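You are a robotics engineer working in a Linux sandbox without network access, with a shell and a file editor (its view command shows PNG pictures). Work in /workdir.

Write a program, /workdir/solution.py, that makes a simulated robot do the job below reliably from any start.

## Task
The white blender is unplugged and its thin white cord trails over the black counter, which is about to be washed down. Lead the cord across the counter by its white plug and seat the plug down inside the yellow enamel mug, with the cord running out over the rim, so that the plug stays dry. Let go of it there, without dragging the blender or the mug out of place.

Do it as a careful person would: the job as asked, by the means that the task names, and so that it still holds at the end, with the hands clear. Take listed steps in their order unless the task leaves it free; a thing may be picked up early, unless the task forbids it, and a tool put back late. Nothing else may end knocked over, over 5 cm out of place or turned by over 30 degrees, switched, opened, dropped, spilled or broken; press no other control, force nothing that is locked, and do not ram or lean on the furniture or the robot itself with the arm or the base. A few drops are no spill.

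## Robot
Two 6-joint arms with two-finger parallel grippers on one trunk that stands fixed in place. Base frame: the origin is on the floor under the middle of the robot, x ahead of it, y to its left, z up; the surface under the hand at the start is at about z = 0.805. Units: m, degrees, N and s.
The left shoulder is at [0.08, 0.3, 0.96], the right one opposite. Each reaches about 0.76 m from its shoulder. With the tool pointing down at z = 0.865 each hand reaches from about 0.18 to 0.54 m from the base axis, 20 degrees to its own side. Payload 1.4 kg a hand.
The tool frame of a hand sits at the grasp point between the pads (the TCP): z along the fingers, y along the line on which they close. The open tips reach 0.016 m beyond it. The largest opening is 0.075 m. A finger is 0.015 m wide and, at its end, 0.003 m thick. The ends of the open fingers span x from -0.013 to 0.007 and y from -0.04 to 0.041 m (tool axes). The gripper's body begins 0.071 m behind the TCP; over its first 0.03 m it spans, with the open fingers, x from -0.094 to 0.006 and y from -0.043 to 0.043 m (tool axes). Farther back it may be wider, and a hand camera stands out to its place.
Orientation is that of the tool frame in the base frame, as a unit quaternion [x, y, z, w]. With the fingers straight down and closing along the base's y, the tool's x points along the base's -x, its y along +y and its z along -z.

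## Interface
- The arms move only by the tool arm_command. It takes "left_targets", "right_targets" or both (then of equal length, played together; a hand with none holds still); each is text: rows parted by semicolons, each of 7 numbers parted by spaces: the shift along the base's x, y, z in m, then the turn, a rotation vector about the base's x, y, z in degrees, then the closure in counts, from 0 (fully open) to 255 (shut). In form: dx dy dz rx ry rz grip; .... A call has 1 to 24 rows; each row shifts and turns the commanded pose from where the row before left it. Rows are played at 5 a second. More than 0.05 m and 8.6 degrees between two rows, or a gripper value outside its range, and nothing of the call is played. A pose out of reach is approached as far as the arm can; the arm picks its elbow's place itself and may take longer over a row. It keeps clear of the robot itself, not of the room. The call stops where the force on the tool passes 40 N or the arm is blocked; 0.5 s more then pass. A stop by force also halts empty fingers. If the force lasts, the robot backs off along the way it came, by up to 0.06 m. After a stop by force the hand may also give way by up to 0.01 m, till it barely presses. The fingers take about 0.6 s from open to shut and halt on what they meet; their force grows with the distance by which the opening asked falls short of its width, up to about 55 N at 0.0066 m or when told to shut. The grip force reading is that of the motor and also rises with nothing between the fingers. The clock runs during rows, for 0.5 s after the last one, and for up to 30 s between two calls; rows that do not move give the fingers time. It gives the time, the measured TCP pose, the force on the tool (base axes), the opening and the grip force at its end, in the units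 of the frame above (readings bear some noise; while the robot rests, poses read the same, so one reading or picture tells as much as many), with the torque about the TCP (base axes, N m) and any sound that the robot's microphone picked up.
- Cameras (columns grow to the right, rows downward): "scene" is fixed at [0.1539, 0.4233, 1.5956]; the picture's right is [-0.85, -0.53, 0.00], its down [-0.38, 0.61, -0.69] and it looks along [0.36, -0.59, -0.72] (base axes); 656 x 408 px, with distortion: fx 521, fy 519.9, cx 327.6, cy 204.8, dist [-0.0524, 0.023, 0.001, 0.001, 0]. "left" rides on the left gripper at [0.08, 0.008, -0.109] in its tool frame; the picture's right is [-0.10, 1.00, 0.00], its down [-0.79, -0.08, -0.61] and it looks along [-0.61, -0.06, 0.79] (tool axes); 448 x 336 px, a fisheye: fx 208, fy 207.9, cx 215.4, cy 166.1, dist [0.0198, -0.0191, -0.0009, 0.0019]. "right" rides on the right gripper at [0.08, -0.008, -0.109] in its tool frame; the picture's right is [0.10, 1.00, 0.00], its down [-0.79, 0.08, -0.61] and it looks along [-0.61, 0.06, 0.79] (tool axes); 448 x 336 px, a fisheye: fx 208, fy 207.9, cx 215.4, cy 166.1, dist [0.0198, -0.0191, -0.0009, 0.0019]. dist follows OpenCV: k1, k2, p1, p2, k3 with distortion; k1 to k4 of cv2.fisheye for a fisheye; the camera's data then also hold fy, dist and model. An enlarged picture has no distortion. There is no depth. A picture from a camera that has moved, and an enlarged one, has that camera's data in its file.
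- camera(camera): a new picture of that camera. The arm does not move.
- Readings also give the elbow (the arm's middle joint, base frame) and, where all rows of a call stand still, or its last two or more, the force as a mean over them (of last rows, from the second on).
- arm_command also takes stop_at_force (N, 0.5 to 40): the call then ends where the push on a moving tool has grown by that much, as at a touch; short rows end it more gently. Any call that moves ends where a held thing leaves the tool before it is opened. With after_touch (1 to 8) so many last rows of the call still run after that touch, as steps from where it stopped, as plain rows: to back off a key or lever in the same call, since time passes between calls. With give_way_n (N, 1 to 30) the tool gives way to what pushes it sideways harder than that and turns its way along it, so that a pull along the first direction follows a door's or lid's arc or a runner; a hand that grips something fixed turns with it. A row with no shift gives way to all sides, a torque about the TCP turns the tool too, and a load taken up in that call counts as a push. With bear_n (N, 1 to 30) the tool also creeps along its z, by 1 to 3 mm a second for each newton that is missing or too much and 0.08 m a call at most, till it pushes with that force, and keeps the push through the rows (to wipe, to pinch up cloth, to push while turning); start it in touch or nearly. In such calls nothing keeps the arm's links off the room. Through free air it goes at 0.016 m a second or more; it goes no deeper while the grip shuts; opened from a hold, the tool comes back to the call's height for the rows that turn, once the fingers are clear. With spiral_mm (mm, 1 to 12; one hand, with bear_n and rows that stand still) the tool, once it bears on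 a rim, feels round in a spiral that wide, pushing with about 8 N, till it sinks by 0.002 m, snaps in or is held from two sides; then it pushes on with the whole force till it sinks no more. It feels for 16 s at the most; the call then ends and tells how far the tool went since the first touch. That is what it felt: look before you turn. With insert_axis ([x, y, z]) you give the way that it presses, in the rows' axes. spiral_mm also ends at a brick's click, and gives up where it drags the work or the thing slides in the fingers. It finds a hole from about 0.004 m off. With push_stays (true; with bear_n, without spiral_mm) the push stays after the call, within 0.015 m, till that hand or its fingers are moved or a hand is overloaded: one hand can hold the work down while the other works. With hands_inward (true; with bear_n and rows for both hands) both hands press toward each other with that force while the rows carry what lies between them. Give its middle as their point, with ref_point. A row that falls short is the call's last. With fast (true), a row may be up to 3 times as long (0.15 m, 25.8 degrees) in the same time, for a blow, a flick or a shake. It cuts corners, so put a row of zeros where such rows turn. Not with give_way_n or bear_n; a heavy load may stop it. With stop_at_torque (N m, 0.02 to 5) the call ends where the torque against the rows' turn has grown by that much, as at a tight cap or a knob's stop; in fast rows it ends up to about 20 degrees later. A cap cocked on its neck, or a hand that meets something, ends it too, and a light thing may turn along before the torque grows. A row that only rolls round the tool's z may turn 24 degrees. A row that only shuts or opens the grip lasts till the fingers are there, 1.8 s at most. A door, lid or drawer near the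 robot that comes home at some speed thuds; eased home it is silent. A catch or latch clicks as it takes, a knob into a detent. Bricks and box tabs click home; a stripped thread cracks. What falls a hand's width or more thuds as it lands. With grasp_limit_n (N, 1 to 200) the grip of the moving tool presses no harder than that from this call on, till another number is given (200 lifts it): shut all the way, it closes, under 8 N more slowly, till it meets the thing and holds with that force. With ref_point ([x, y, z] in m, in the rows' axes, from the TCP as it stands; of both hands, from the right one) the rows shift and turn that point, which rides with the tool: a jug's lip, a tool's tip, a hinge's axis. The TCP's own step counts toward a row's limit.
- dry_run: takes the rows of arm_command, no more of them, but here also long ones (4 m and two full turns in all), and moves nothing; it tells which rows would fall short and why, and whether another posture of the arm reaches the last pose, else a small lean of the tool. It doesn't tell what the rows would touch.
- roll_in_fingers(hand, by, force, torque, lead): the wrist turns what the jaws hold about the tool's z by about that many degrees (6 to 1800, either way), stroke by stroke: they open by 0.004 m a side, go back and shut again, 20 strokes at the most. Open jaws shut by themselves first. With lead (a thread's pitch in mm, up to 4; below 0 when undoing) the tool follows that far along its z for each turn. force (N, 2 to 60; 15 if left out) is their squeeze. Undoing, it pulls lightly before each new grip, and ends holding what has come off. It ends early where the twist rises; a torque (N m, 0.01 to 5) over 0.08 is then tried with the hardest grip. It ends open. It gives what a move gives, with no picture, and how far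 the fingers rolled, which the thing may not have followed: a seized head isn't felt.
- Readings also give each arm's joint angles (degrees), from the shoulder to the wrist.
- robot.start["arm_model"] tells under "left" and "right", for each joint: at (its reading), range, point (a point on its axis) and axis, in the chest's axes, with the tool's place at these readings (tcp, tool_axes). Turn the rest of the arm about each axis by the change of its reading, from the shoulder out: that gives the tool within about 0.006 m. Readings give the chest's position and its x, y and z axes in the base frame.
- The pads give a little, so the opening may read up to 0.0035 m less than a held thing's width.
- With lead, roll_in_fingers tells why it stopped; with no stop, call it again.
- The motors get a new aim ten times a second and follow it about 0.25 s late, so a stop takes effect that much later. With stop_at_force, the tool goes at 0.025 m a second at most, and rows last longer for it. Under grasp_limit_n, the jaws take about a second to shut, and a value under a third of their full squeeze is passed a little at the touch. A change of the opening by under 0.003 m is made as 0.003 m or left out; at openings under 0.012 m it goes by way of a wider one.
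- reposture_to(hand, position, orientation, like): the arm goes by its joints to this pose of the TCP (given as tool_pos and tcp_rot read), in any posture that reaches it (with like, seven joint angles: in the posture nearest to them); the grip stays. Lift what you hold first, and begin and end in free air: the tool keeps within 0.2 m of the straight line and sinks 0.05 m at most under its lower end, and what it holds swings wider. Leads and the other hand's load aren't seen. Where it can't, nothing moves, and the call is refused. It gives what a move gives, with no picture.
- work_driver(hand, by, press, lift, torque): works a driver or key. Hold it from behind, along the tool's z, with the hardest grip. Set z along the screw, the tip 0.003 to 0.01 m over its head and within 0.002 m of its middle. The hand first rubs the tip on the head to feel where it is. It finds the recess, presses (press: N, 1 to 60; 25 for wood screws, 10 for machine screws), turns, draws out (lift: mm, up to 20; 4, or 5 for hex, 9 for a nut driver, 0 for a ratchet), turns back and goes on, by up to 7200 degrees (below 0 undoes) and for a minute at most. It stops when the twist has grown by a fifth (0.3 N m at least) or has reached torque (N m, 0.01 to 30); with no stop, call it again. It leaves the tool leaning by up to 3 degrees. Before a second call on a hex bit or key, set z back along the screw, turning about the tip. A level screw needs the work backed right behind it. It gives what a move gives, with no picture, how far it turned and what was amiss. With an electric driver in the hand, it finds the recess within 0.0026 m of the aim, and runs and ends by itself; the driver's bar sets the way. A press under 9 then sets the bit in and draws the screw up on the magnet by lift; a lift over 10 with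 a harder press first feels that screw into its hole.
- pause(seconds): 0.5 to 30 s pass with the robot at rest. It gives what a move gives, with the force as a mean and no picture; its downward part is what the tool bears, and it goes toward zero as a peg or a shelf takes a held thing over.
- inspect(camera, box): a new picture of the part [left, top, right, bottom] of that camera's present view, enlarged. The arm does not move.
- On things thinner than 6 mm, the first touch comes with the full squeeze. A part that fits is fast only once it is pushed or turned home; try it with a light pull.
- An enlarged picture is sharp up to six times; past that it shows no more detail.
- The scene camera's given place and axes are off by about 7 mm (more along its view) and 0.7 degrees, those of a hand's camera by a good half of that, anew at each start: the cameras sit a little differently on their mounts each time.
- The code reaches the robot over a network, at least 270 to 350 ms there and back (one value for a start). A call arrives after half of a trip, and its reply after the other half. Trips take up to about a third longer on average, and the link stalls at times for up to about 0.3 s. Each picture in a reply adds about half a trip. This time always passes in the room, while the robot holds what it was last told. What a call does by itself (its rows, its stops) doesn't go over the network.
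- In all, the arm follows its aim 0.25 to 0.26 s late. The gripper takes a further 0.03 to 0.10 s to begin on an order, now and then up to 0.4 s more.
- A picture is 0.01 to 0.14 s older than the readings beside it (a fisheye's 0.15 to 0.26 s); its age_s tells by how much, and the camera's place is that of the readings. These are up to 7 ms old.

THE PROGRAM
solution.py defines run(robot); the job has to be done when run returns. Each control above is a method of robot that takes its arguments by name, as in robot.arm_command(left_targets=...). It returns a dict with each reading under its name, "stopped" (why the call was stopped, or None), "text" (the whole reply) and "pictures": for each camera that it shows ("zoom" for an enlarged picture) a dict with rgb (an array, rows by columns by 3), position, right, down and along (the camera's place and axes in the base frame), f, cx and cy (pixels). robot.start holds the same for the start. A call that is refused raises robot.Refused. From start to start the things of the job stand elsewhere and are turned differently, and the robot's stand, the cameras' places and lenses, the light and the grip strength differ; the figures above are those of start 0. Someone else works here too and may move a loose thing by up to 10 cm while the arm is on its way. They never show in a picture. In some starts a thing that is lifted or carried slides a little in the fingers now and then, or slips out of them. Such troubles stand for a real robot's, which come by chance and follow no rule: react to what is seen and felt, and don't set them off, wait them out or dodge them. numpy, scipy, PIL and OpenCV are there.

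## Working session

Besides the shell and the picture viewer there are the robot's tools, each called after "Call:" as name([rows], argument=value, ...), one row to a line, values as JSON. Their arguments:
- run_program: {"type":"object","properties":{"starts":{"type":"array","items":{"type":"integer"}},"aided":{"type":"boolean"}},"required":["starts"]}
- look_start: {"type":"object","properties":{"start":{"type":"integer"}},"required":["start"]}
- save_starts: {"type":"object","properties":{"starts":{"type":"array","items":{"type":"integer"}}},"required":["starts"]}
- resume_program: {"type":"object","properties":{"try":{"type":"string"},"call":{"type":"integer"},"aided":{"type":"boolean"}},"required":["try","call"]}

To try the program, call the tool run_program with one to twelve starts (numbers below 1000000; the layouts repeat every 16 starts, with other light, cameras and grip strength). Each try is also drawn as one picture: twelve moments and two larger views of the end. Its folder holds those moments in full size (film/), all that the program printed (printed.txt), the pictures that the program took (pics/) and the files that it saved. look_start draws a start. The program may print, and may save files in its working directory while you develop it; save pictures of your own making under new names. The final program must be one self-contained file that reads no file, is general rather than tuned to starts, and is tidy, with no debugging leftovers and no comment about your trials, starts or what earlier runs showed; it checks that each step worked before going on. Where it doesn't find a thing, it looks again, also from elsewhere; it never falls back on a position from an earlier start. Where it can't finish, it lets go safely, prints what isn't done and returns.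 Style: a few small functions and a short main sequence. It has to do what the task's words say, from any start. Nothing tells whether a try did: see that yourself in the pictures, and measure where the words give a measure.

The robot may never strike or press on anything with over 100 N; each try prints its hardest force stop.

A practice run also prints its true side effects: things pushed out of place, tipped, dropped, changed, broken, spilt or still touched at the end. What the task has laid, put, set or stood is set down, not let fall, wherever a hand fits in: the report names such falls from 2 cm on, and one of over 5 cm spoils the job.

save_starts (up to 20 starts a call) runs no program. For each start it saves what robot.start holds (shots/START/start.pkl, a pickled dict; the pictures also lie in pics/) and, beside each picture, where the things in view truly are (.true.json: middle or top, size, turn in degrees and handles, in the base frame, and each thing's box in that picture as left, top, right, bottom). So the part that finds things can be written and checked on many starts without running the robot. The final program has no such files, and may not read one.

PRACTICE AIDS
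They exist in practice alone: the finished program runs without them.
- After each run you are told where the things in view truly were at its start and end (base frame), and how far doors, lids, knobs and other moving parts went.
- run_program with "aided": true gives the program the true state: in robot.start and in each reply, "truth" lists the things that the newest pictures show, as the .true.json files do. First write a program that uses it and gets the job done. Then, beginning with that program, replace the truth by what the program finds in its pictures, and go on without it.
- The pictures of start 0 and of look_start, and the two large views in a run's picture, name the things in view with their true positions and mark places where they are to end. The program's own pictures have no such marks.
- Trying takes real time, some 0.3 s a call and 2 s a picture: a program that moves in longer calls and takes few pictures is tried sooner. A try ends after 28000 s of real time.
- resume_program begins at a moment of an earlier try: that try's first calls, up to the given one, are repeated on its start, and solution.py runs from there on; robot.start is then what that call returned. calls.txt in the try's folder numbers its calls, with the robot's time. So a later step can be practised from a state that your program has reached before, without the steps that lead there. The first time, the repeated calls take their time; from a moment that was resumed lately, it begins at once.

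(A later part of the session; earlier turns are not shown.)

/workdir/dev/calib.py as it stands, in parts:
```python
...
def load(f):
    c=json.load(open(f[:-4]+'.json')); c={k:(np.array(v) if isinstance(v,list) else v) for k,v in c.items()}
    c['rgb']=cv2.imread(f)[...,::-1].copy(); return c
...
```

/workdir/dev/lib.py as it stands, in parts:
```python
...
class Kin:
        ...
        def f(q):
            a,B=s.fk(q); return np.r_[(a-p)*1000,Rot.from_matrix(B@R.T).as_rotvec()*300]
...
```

```bash
cd /workdir; cat dev/ex.py; echo -------; cat dev/e8.py; echo ------; cat dev/e9.py; echo -----; cat dev/sc.py dev/mont.py
```

```text
import pickle
np.set_printoptions(precision=4,suppress=True,linewidth=200)
def tip_shift(H,pic,e=0.0017):
    t=fingertips(pic); d=rays(pic,t)@H.turn; eye=(pic['position']-H.place)@H.turn
    P=np.array([[0.0065,s*(H.width/2+e),0.016] for s in(-1,1)])
    M=[np.eye(3)-np.outer(a,a) for a in d]
    return np.linalg.solve(sum(M),sum(m@p for m,p in zip(M,P)))-eye
def calibrate(H,both=False):
    H.move([0.45,-0.28 if H.side=='right' else 0.28,1.15],tool_rot(0,78),step=0.045); H.picture()
    pic=H.picture(H.place+H.turn@[0.003,0,0.005],0.115)
    if both:
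        a=[tip_shift(H,pic,e) for e in (0.0013,0.002)]
        H.move(opening=0.03,rest=3); pic=H.picture(H.place+H.turn@[0.003,0,0.005],0.05)
        print('cal',np.array(a)*1000,np.array([tip_shift(H,pic,e) for e in (0.0013,0.002)])*1000,H.width)
        H.move(opening=0.075); H.camera_shift=a[0]
    else: H.camera_shift=tip_shift(H,pic)
def see_plug(H,guess,R0,slack=(50,50,20,5,5,30)):
    pic=H.picture(guess,0.10); b,y,grey=shades(pic); px=pic['f']/np.linalg.norm(guess-pic['position'])
    lo,hi=np.percentile(b,30),np.percentile(b[grey],98)
    m=np.uint8((b>lo+0.4*(hi-lo))&grey)
    u,v=project(pic,guess); yy,xx=np.indices(m.shape)
    D=cv2.distanceTransform(m,cv2.DIST_L2,3)*(np.hypot(xx-u,yy-v)<0.025*px); v,u=np.unravel_index(D.argmax(),D.shape)
    L=cv2.connectedComponents(m)[1]; e=edge_of(L==L[v,u]); e=e[np.hypot(*(e-[u,v]).T)<0.04*px]
    g=pic['position']+rays(pic,[u,v])[0]*np.linalg.norm(guess-pic['position'])
    return fit(pic,e,plug_gaps,g,R0,np.array(slack))
def see_mug(H,guess):
    pic=H.picture(guess-[0,0,0.035],0.17); y=shades(pic)[1]; px=pic['f']/np.linalg.norm(guess-pic['position'])
    y=cv2.morphologyEx(np.uint8(y),cv2.MORPH_OPEN,disc(0.006*px))
    n,L,st,_=cv2.connectedComponentsWithStats(y); r=fit_mug(pic,L==1+st[1:,4].argmax()); assert r[2]>0.6,r
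    return r
def snap(H,tag,at=None,hand=False):
    S=H.robot.start['pictures']['scene']
    r=zoom_at(H.robot,'scene',S,H.place if at is None else at,0.115*S['f']/np.linalg.norm(H.place-S['position']))
    t,m=truth(r,'blender plug'),truth(r,'enamel mug')
    print(tag,H.place,'err',np.round((H.place-H.aim)*1000),'w',H.width,'f',H.force,'| plug',t and (t['centre'],t['foot_top_z']),'mug',m and (m['centre'],m['yaw'],m['tilt']))
    if hand: H.picture()
def least_tilt(H,p,heading,lo=0):
    for t in range(lo,80,3):
        if H.reaches(p,tool_rot(heading,t)): return t
def grasp_pose(p,R,tilt,depth=0.0,clear=0.0045):
    a=np.radians(tilt); turn=R@tool_rot(0,tilt)
    corner=p+R@[clear/np.cos(a)+(0.0097-depth)*np.tan(a),0,depth]
    return corner-turn@[0.007,0,0.016],turn
def pick(H,c,force=20,depth=0.0,tilt=None):
    tilt=least_tilt(H,c+[0.012,-0.01,0.02],0) if tilt is None else tilt
    H.move(c+[-0.06,-0.01,0.12],tool_rot(0,tilt+12),step=0.045)
    H.settle(c+[-0.01,-0.01,0.06],tool_rot(0,tilt+3),tries=0)
    p,R,sc=see_plug(H,c-[0,0.0095,0],np.eye(3)); print('plug',(p-c+[0,0.0095,0])*1000,turn_between(np.eye(3),R),sc,'tilt',tilt)
    tilt+=max(0,turn_between(np.eye(3),R)[1])
    g,T=grasp_pose(p,R,tilt,depth); H.settle(g+[0,0,0.012],T,opening=0.07,step=0.015,within=0.002)
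    p2,R,sc=see_plug(H,p,R); print('plug',(p2-p)*1000,turn_between(np.eye(3),R),sc)
    g,T=grasp_pose(p2,R,tilt,depth); H.settle(g,T,step=0.01); print('at',(H.place-g)*1000)
    H.move(opening=0,grasp_limit_n=force,rest=2)
    return H.turn.T@(p2-H.place),H.turn.T@R
def way_down(turn,opening,held,room=0.036):
    P=np.r_[finger_points(opening),held]@turn.T; out=[]
    for z in np.arange(0.03,-0.06,-0.002):
        Q=P[P[:,2]+z<0.0]
        if len(Q)<3: continue
        (x,y),r=cv2.minEnclosingCircle(np.float32(Q[:,:2]*1000))
        if r/1000>room or Q[:,2].min()+z<-0.075: break
        out.append([-x/1000,-y/1000,z,r/1000])
    return np.array(out)
def plug_points(p,R):
    return p+np.r_[CORNERS*(PLUG_HALF-0.002),[[0,0.031,0.01],[0,0.031,-0.01],[0.036,0,0]]]@R.T
-------
def run(robot):
    c=np.array(truth(robot.start,'blender plug')['centre']); mug=np.r_[mug_true(robot.start),0.886]
    H=Hand(robot,'right'); calibrate(H)
    hp,hR=pick(H,c,depth=-0.002)
    def held(tag):
        nonlocal hp,hR
        p,R,sc=see_plug(H,H.place+H.turn@hp,H.turn@hR,(10,10,10,10,10,10)); hp,hR=H.turn.T@(p-H.place),H.turn.T@R
        print(tag,H.place,np.round(hp*1000,1),np.round(turn_between(tool_rot(0,0).T,hR)),round(sc,2),H.width,H.last['right_grasp_force'])
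    print(hp); held('shut')
    for k in range(3): H.move(H.aim+[-0.002,0,0.018],step=0.006); held('up')
    hd=H.heading_to(mug); T=tool_rot(hd,75)
    H.move([c[0]-0.02,c[1]+0.02,0.97],tool_rot(hd/2,50),step=0.02)
    H.settle(mug+[-0.015,-0.01,0.075],tool_rot(hd,55),step=0.02,tries=1)
    m,M,sc=see_mug(H,mug); print('mug',(m-mug)*1000,turn_between(np.eye(3),M),sc)
    W=way_down(M.T@T,0.031,plug_points(hp,hR),0.033); print(W[-1]*1000)
    H.settle(m+M@np.r_[W[-1,:2],0.045],T,within=0.0015); snap(H,'over',hand=True)
    H.settle(m+M@W[-1,:3],step=0.005,tries=2,within=0.0015); snap(H,'down',hand=True)
    H.move(opening=0.034,rest=3); snap(H,'open')
    H.move(H.aim+[0,0,0.04]-0.05*T[:,2],step=0.008)
    H.move(H.aim+[-0.05,-0.1,0.05]); snap(H,'end',mug)
------
def run(robot):
    S=robot.camera(camera='scene'); robot.start['pictures']['scene']=S['pictures']['scene']
    mug=np.r_[mug_true(S),0.886]; c=np.array(truth(S,'blender plug')['centre'])
    H=Hand(robot,'right'); H.move(opening=0.075); calibrate(H)
    hd=H.heading_to(mug); tl=least_tilt(H,mug+[0,0,0.03],hd,20); T=tool_rot(hd,tl); print(tl)
    H.move(mug+[-0.05,-0.05,0.12],tool_rot(hd,tl+12),opening=0,step=0.04)
    H.settle(mug+[-0.015,-0.01,0.06],tool_rot(hd,tl+6),tries=1); H.picture()
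    m,M,sc=see_mug(H,mug); print('mug',(m-mug)*1000,turn_between(np.eye(3),M),sc)
    tip=T@[0,0,0.016]; F=rv([0,0,hd])
    for x,y,z in ((0,0,-0.025),(0,0,-0.035),(0.008,0,-0.042),(0.008,-0.008,-0.042),(0.008,0.008,-0.042)):
        H.settle(m+M@F@[x-0.006,y,0.012]-tip,T,step=0.01,tries=1)
        H.settle(m+M@F@[x,y,z]-tip,T,step=0.005,tries=1); snap(H,'in %.3f'%z)
        H.move(H.aim+[0,0,0.07],step=0.005); snap(H,'   out',mug)
-----
import glob,json,os,sys
fs=sorted(glob.glob(f'runs/{sys.argv[1]}/pics/*zoom.png'))
sc=[f for f in fs if json.load(open(f[:-4]+'.json'))['position'][2]>1.3]
if len(sys.argv)>3: sc=[sc[int(i)] for i in sys.argv[3:]]
os.system(f'python3 dev/mont.py viz/a.png {sys.argv[2]} 0.55 {1200//int(sys.argv[2])} '+' '.join(sc))
import sys,cv2,numpy as np
# usage: mont.py out cols gamma width files...
out,cols,g,W=sys.argv[1],int(sys.argv[2]),float(sys.argv[3]),int(sys.argv[4])
ims=[]
for f in sys.argv[5:]:
    im=cv2.imread(f); im=(255*(im/255.)**g).astype(np.uint8)
    im=cv2.resize(im,(W,int(im.shape[0]*W/im.shape[1])),interpolation=cv2.INTER_CUBIC if W>im.shape[1] else cv2.INTER_AREA)
    lab='/'.join(f.split('/')[1::2])[-28:-4]
    cv2.putText(im,lab,(3,12),0,0.4,(0,255,255),1); ims.append(im)
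H=max(i.shape[0] for i in ims)
ims=[cv2.copyMakeBorder(i,0,H-i.shape[0],0,0,0) for i in ims]
while len(ims)%cols: ims.append(np.zeros_like(ims[0]))
cv2.imwrite(out,np.vstack([np.hstack(ims[k:k+cols]) for k in range(0,len(ims),cols)]))
```

```bash
cd /workdir; python3 dev/mont.py viz/a.png 4 0.7 400 $(for i in 0 1 2 3 4 5 6 7 8 9 10 11 12 13 14 15; do ls shots/$i/pics/*scene.png; done); ls runs/007_start0 runs/007_start0/pics runs/010_start0 runs/010_start0/pics; cat runs/010_start0/printed.txt | head -50
```

```text
runs/007_start0:
calls.txt
data.pkl
film
film.png
pics
printed.txt
solution.py

runs/007_start0/pics:
000_left.json
000_left.png
000_right.json
000_right.png
000_scene.json
000_scene.png
002_right.json
002_right.png
003_zoom.json
003_zoom.png
006_left.json
006_left.png
007_zoom.json
007_zoom.png
008_scene.json
008_scene.png
010_right.json
010_right.png
011_zoom.json
011_zoom.png
012_zoom.json
012_zoom.png
015_right.json
015_right.png
016_zoom.json
016_zoom.png

runs/010_start0:
calls.txt
film
film.png
pics
printed.txt
solution.py

runs/010_start0/pics:
000_left.json
000_left.png
000_right.json
000_right.png
000_scene.json
000_scene.png
002_right.json
002_right.png
003_zoom.json
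003_zoom.png
007_zoom.json
007_zoom.png
014_zoom.json
014_zoom.png
024_zoom.json
024_zoom.png
026_zoom.json
026_zoom.png
028_zoom.json
028_zoom.png
031_zoom.json
031_zoom.png
036_zoom.json
036_zoom.png
042_zoom.json
042_zoom.png
043_right.json
043_right.png
048_zoom.json
048_zoom.png
049_right.json
049_right.png
052_zoom.json
052_zoom.png
055_zoom.json
055_zoom.png
plug [ 2.7682 -0.5251 -1.7907] [-1.6897 -2.3624  1.1444] 0.797752808988764 tilt 12
plug [-0.7585 -0.3866  0.1063] [-1.6671 -3.1654  1.1331] 0.7292817679558011
at [0.339  0.0626 2.4255]
[0.0164 0.001  0.019 ]
shut [ 0.563  -0.1636  0.8429] [16.9 -1.5 17.1] [-0. 15. -1.] 0.82 0.0238 16.5
up [ 0.5615 -0.1643  0.8563] [17.4 -0.5 17.5] [-1. 14. -1.] 0.79 0.0238 16.5
up [ 0.5593 -0.1632  0.8711] [17.2 -1.2 17. ] [-0. 14. -1.] 0.82 0.0238 16.2
up [ 0.5574 -0.1639  0.8932] [17.6 -1.6 16.4] [-0. 14. -1.] 0.82 0.0238 16.4
mug [2.6375 3.9866 6.147 ] [-0.1024 -3.5322  0.1917] 0.9468599033816425
[-0.8641 -4.6469  4.     31.0746]
over [0.5466 0.056  0.936 ] err [-4. -3. -6.] w 0.0234 f [-3.2 -2.2 -0.4] | plug ([0.547, 0.064, 0.909], [0.883, 0.934]) mug ([0.559, 0.07, 0.845], 51.0, 0)
down [0.5484 0.0556 0.8957] err [-5. -1. -2.] w 0.0234 f [-4.6 -3.3  0.3] | plug ([0.548, 0.065, 0.868], [0.843, 0.894]) mug ([0.559, 0.07, 0.845], 51.0, 0)
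open [0.549  0.0559 0.8965] err [-5. -1. -2.] w 0.0343 f [-4.3 -1.9  0.7] | plug ([0.547, 0.071, 0.857], [0.826, 0.888]) mug ([0.559, 0.071, 0.845], 51.0, 0)
end [ 0.4653 -0.0687  1.0018] err [1. 3. 1.] w 0.0343 f [ 4.9  3.3 -0.2] | plug ([0.547, 0.071, 0.857], [0.826, 0.888]) mug ([0.559, 0.071, 0.845], 51.0, 0)
```

View /workdir/viz/a.png

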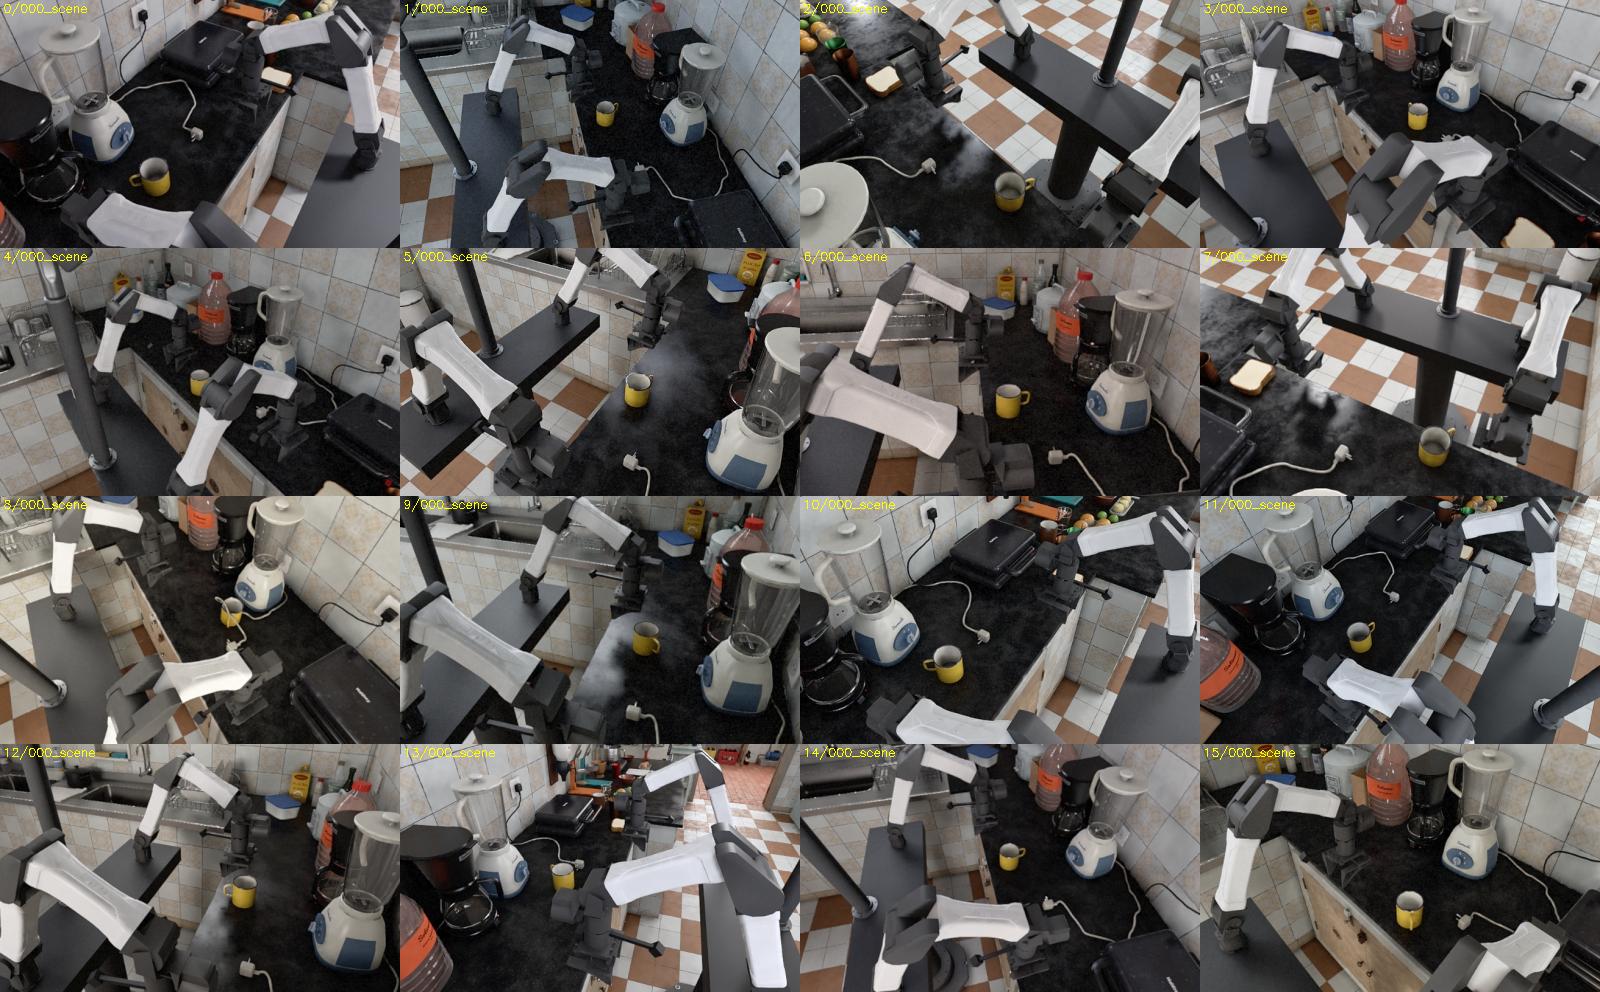

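```bash
cd /workdir; python3 dev/mont.py viz/a.png 3 0.7 520 $(for i in 0 5 6 8 9 13; do ls runs/007_start$i/pics/010_right.png; done); python3 dev/mont.py viz/b.png 3 0.7 448 $(for i in 0 5 8; do ls shots/$i/pics/*right.png; done) $(for i in 0 5 8; do ls shots/$i/pics/*left.png; done); cat runs/007_start0/calls.txt | cut -c1-200; cat runs/007_start0/pics/011_zoom.json
```

```text
1 3.1 s arm_command
2 3.4 s camera
3 3.9 s inspect
4 7.3 s arm_command
5 7.6 s camera
6 8.1 s inspect
7 8.5 s camera
8 11.3 s arm_command
9 11.6 s camera
10 12.1 s inspect
11 12.5 s inspect
12 14.3 s arm_command
13 14.6 s camera
14 15.1 s inspect
15 18.1 s pause
16 20.7 s arm_command
{"position": [0.343, -0.1696, 1.0909], "right": [-0.4246, 0.9044, -0.0426], "down": [0.4325, 0.2439, 0.868], "along": [0.7954, 0.35, -0.4948], "f": 1066.2, "cx": 460.5, "cy": 740.6, "age_s": 0.235}
```

View /workdir/viz/a.png

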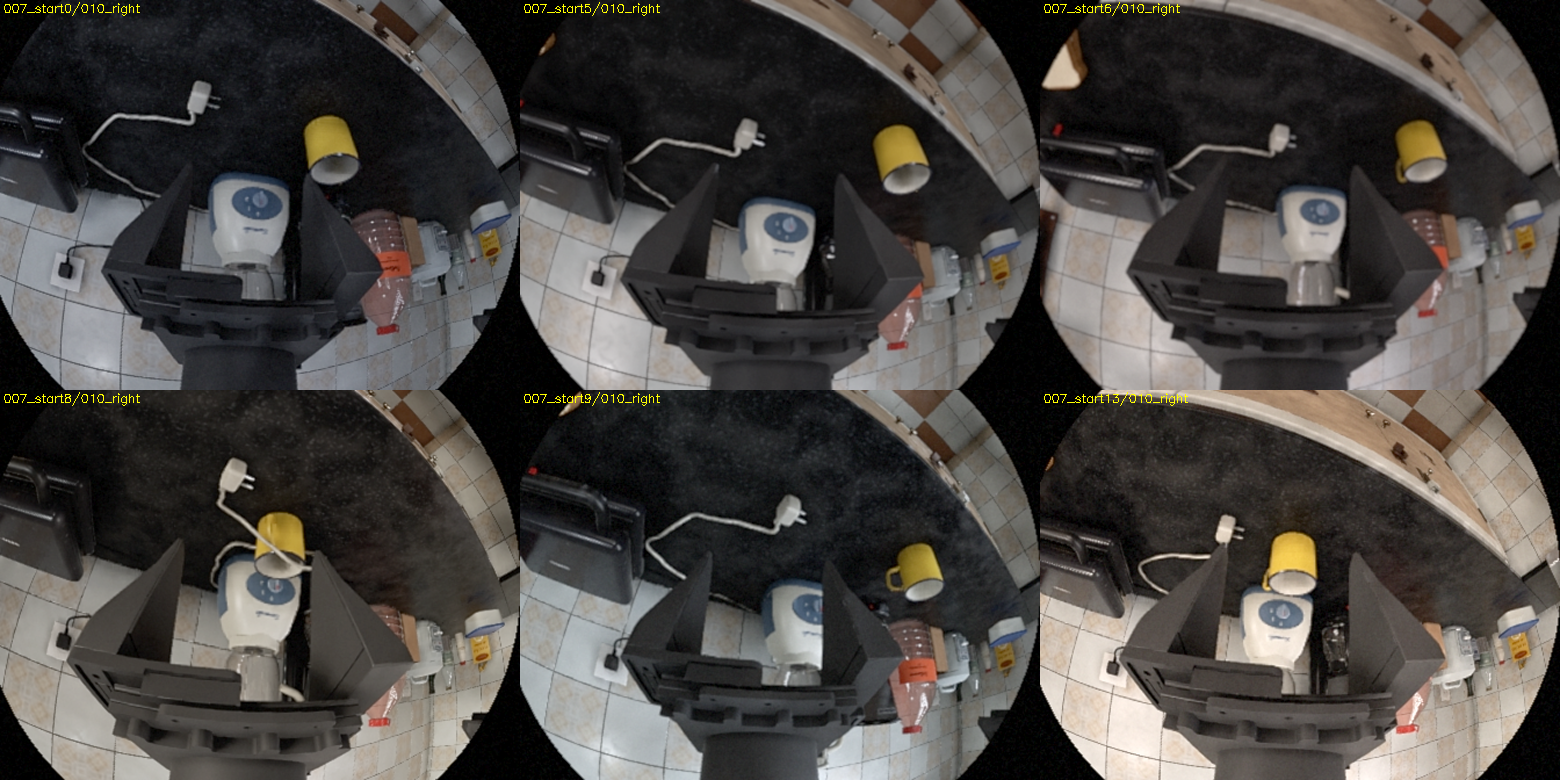

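View /workdir/viz/b.png

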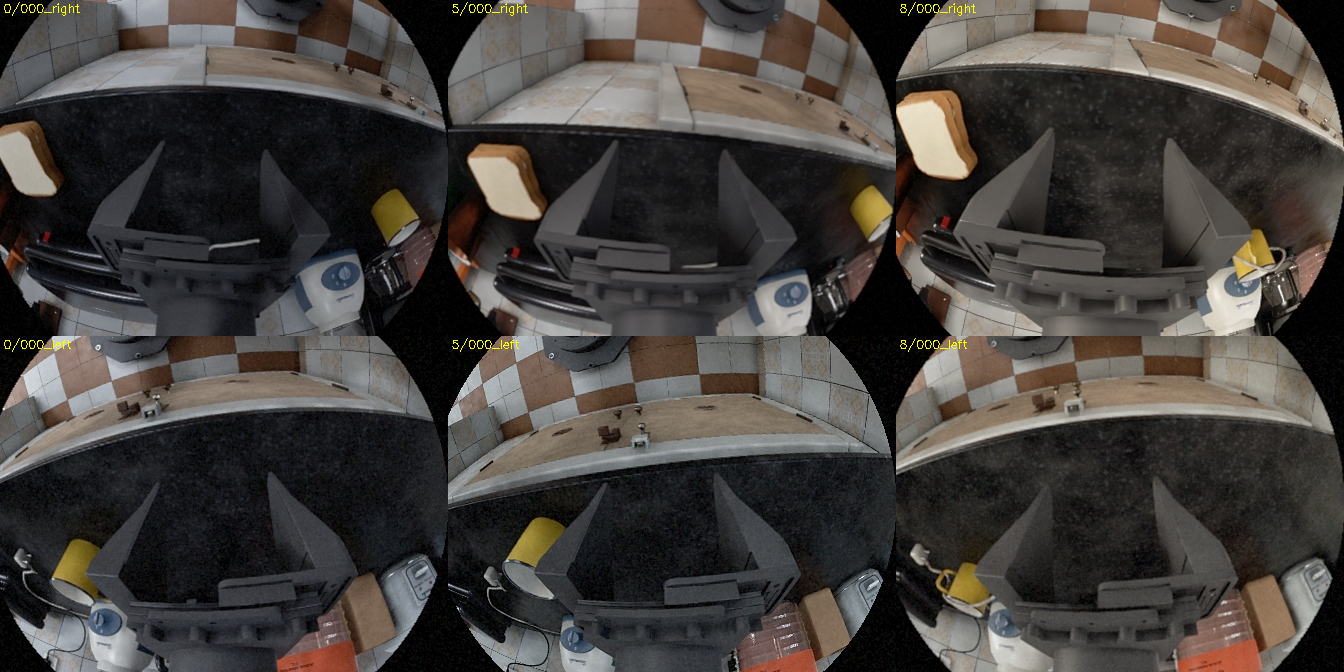

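```bash
cd /workdir; ls runs/011_start2/pics | grep png | tr '\n' ' '; cat runs/011_start2/printed.txt | cut -c1-220; python3 - <<'E'
import glob,json,os
fs=[f for r in ('010_start0','011_start2') for f in sorted(glob.glob(f'runs/{r}/pics/*zoom.png'))]
h=[f for f in fs if json.load(open(f[:-4]+'.json'))['position'][2]<1.3]
s=[f for f in fs if json.load(open(f[:-4]+'.json'))['position'][2]>1.3]
sel=[h[1],h[2],h[3],h[-3],h[-1],s[2],s[3],s[5],s[-1]]+['runs/010_start0/pics/043_right.png','runs/010_start0/pics/049_right.png','start0/pics/000_scene.png']
os.system('python3 dev/mont.py viz/a.png 4 0.8 390 '+' '.join(sel))
E
```

```text
047_zoom.png 048_scene.png 051_right.png 052_zoom.png 057_right.png 058_zoom.png 064_zoom.png 067_zoom.png 074_zoom.png 077_zoom.png 083_zoom.png 086_zoom.png 092_zoom.png 095_zoom.png 101_zoom.png 103_zoom.png 29
mug [-5.1556 15.5328 12.4878] [ 4.15   -3.5977 -0.3648] 0.8953488372093024
in -0.025 [0.4918 0.0799 0.89  ] err [-1. -4. 10.] w 0.0 f [0.2 0.4 2.3] | plug ([0.504, 0.084, 0.846], [0.817, 0.875]) mug ([0.485, 0.076, 0.845], 161.0, 0)
   out [0.4917 0.0799 0.933 ] err [ -1.  -4. -17.] w 0.0 f [-2.  -1.7  0. ] | plug ([0.5, 0.083, 0.85], [0.82, 0.88]) mug ([0.485, 0.076, 0.845], 161.0, 0)
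in -0.035 [0.492  0.0802 0.8734] err [-4. -7. -8.] w 0.0 f [-5.9 -5.3  2.3] | plug ([0.51, 0.09, 0.844], [0.815, 0.872]) mug ([0.491, 0.083, 0.845], 158.0, 0)
   out [0.4924 0.0818 0.9241] err [ -4.  -5. -28.] w 0.0 f [ 3.5  2.9 -0.6] | plug ([0.504, 0.089, 0.849], [0.818, 0.879]) mug ([0.491, 0.083, 0.845], 158.0, 0)
in -0.042 [0.4996 0.0873 0.8736] err [-6. -7.  3.] w 0.0 f [-6.4 -6.   6.6] | plug ([0.517, 0.095, 0.844], [0.815, 0.872]) mug ([0.497, 0.089, 0.845], 158.0, 0)
   out [0.5008 0.0884 0.9077] err [ -5.  -6. -33.] w 0.0 f [-2.7 -2.   1.2] | plug ([0.512, 0.095, 0.848], [0.818, 0.878]) mug ([0.498, 0.089, 0.845], 158.0, 0)
in -0.042 [0.5019 0.0822 0.8751] err [-5.  2.  7.] w 0.0 f [-2.2 -1.  12.2] | plug ([0.52, 0.095, 0.846], [0.816, 0.875]) mug ([0.5, 0.089, 0.845], 155.0, 0)
   out [0.5011 0.0773 0.9043] err [ -6.  -3. -34.] w 0.0 f [2.5 3.7 1.3] | plug ([0.512, 0.094, 0.851], [0.82, 0.882]) mug ([0.498, 0.088, 0.845], 156.0, 0)
in -0.042 [0.4956 0.0922 0.8733] err [-3. -8.  4.] w 0.0 f [-6.6 -5.8  8.5] | plug ([0.513, 0.102, 0.845], [0.816, 0.874]) mug ([0.495, 0.093, 0.845], 166.0, 0)
   out [0.4948 0.0916 0.9065] err [ -4.  -8. -33.] w 0.0 f [-1.4 -2.3 -0.4] | plug ([0.508, 0.101, 0.85], [0.82, 0.88]) mug ([0.494, 0.092, 0.845], 166.0, 0)
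```

View /workdir/viz/a.png

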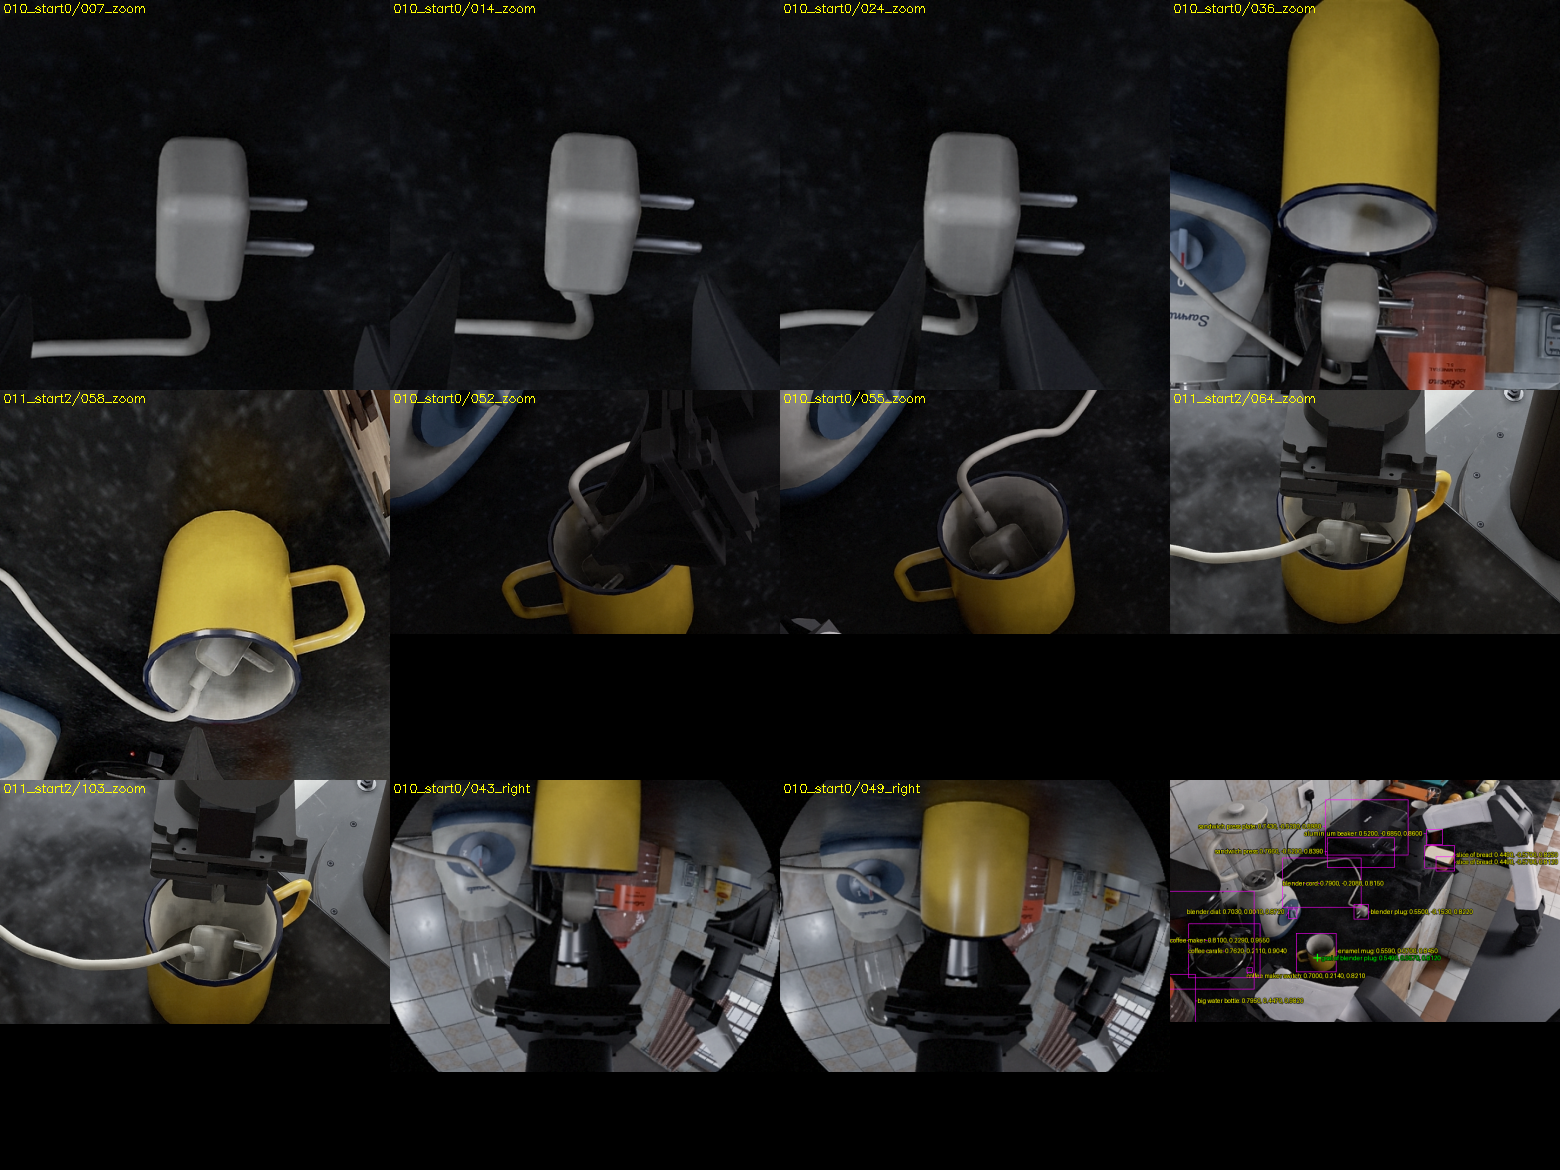

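```bash
cd /workdir; python3 -c "
import cv2
im=cv2.imread('start0/pics/000_scene.png'); cv2.imwrite('viz/a.png',cv2.resize(im[240:360,180:480],None,fx=4,fy=4,interpolation=cv2.INTER_CUBIC))"; python3 -c "
import json
d=json.load(open('shots/0/pics/000_scene.true.json'))
for t in (d if isinstance(d,list) else d['things']):
    if any(k in t['name'] for k in ('plug','mug','cord')): print(t)
"
```

```text
{'name': 'blender plug', 'centre': [0.55, -0.153, 0.822], 'size': [0.034, 0.036, 0.043], 'yaw': 95.0, 'tilt': 90, 'foot_top_z': [0.805, 0.839], 'box': [309, 209, 333, 234]}
{'name': 'enamel mug', 'centre': [0.559, 0.07, 0.845], 'size': [0.113, 0.078, 0.08], 'yaw': 51.0, 'tilt': 0, 'foot_top_z': [0.805, 0.885], 'box': [212, 258, 279, 323]}
{'name': 'blender cord', 'centre': [0.79, -0.208, 0.815], 'corners': [[0.929, -0.066, 0.808], [0.884, 0.047, 0.825], [0.58, -0.164, 0.822], [0.741, -0.367, 0.823]], 'top_z': 0.827, 'box': [189, 131, 321, 214]}
```

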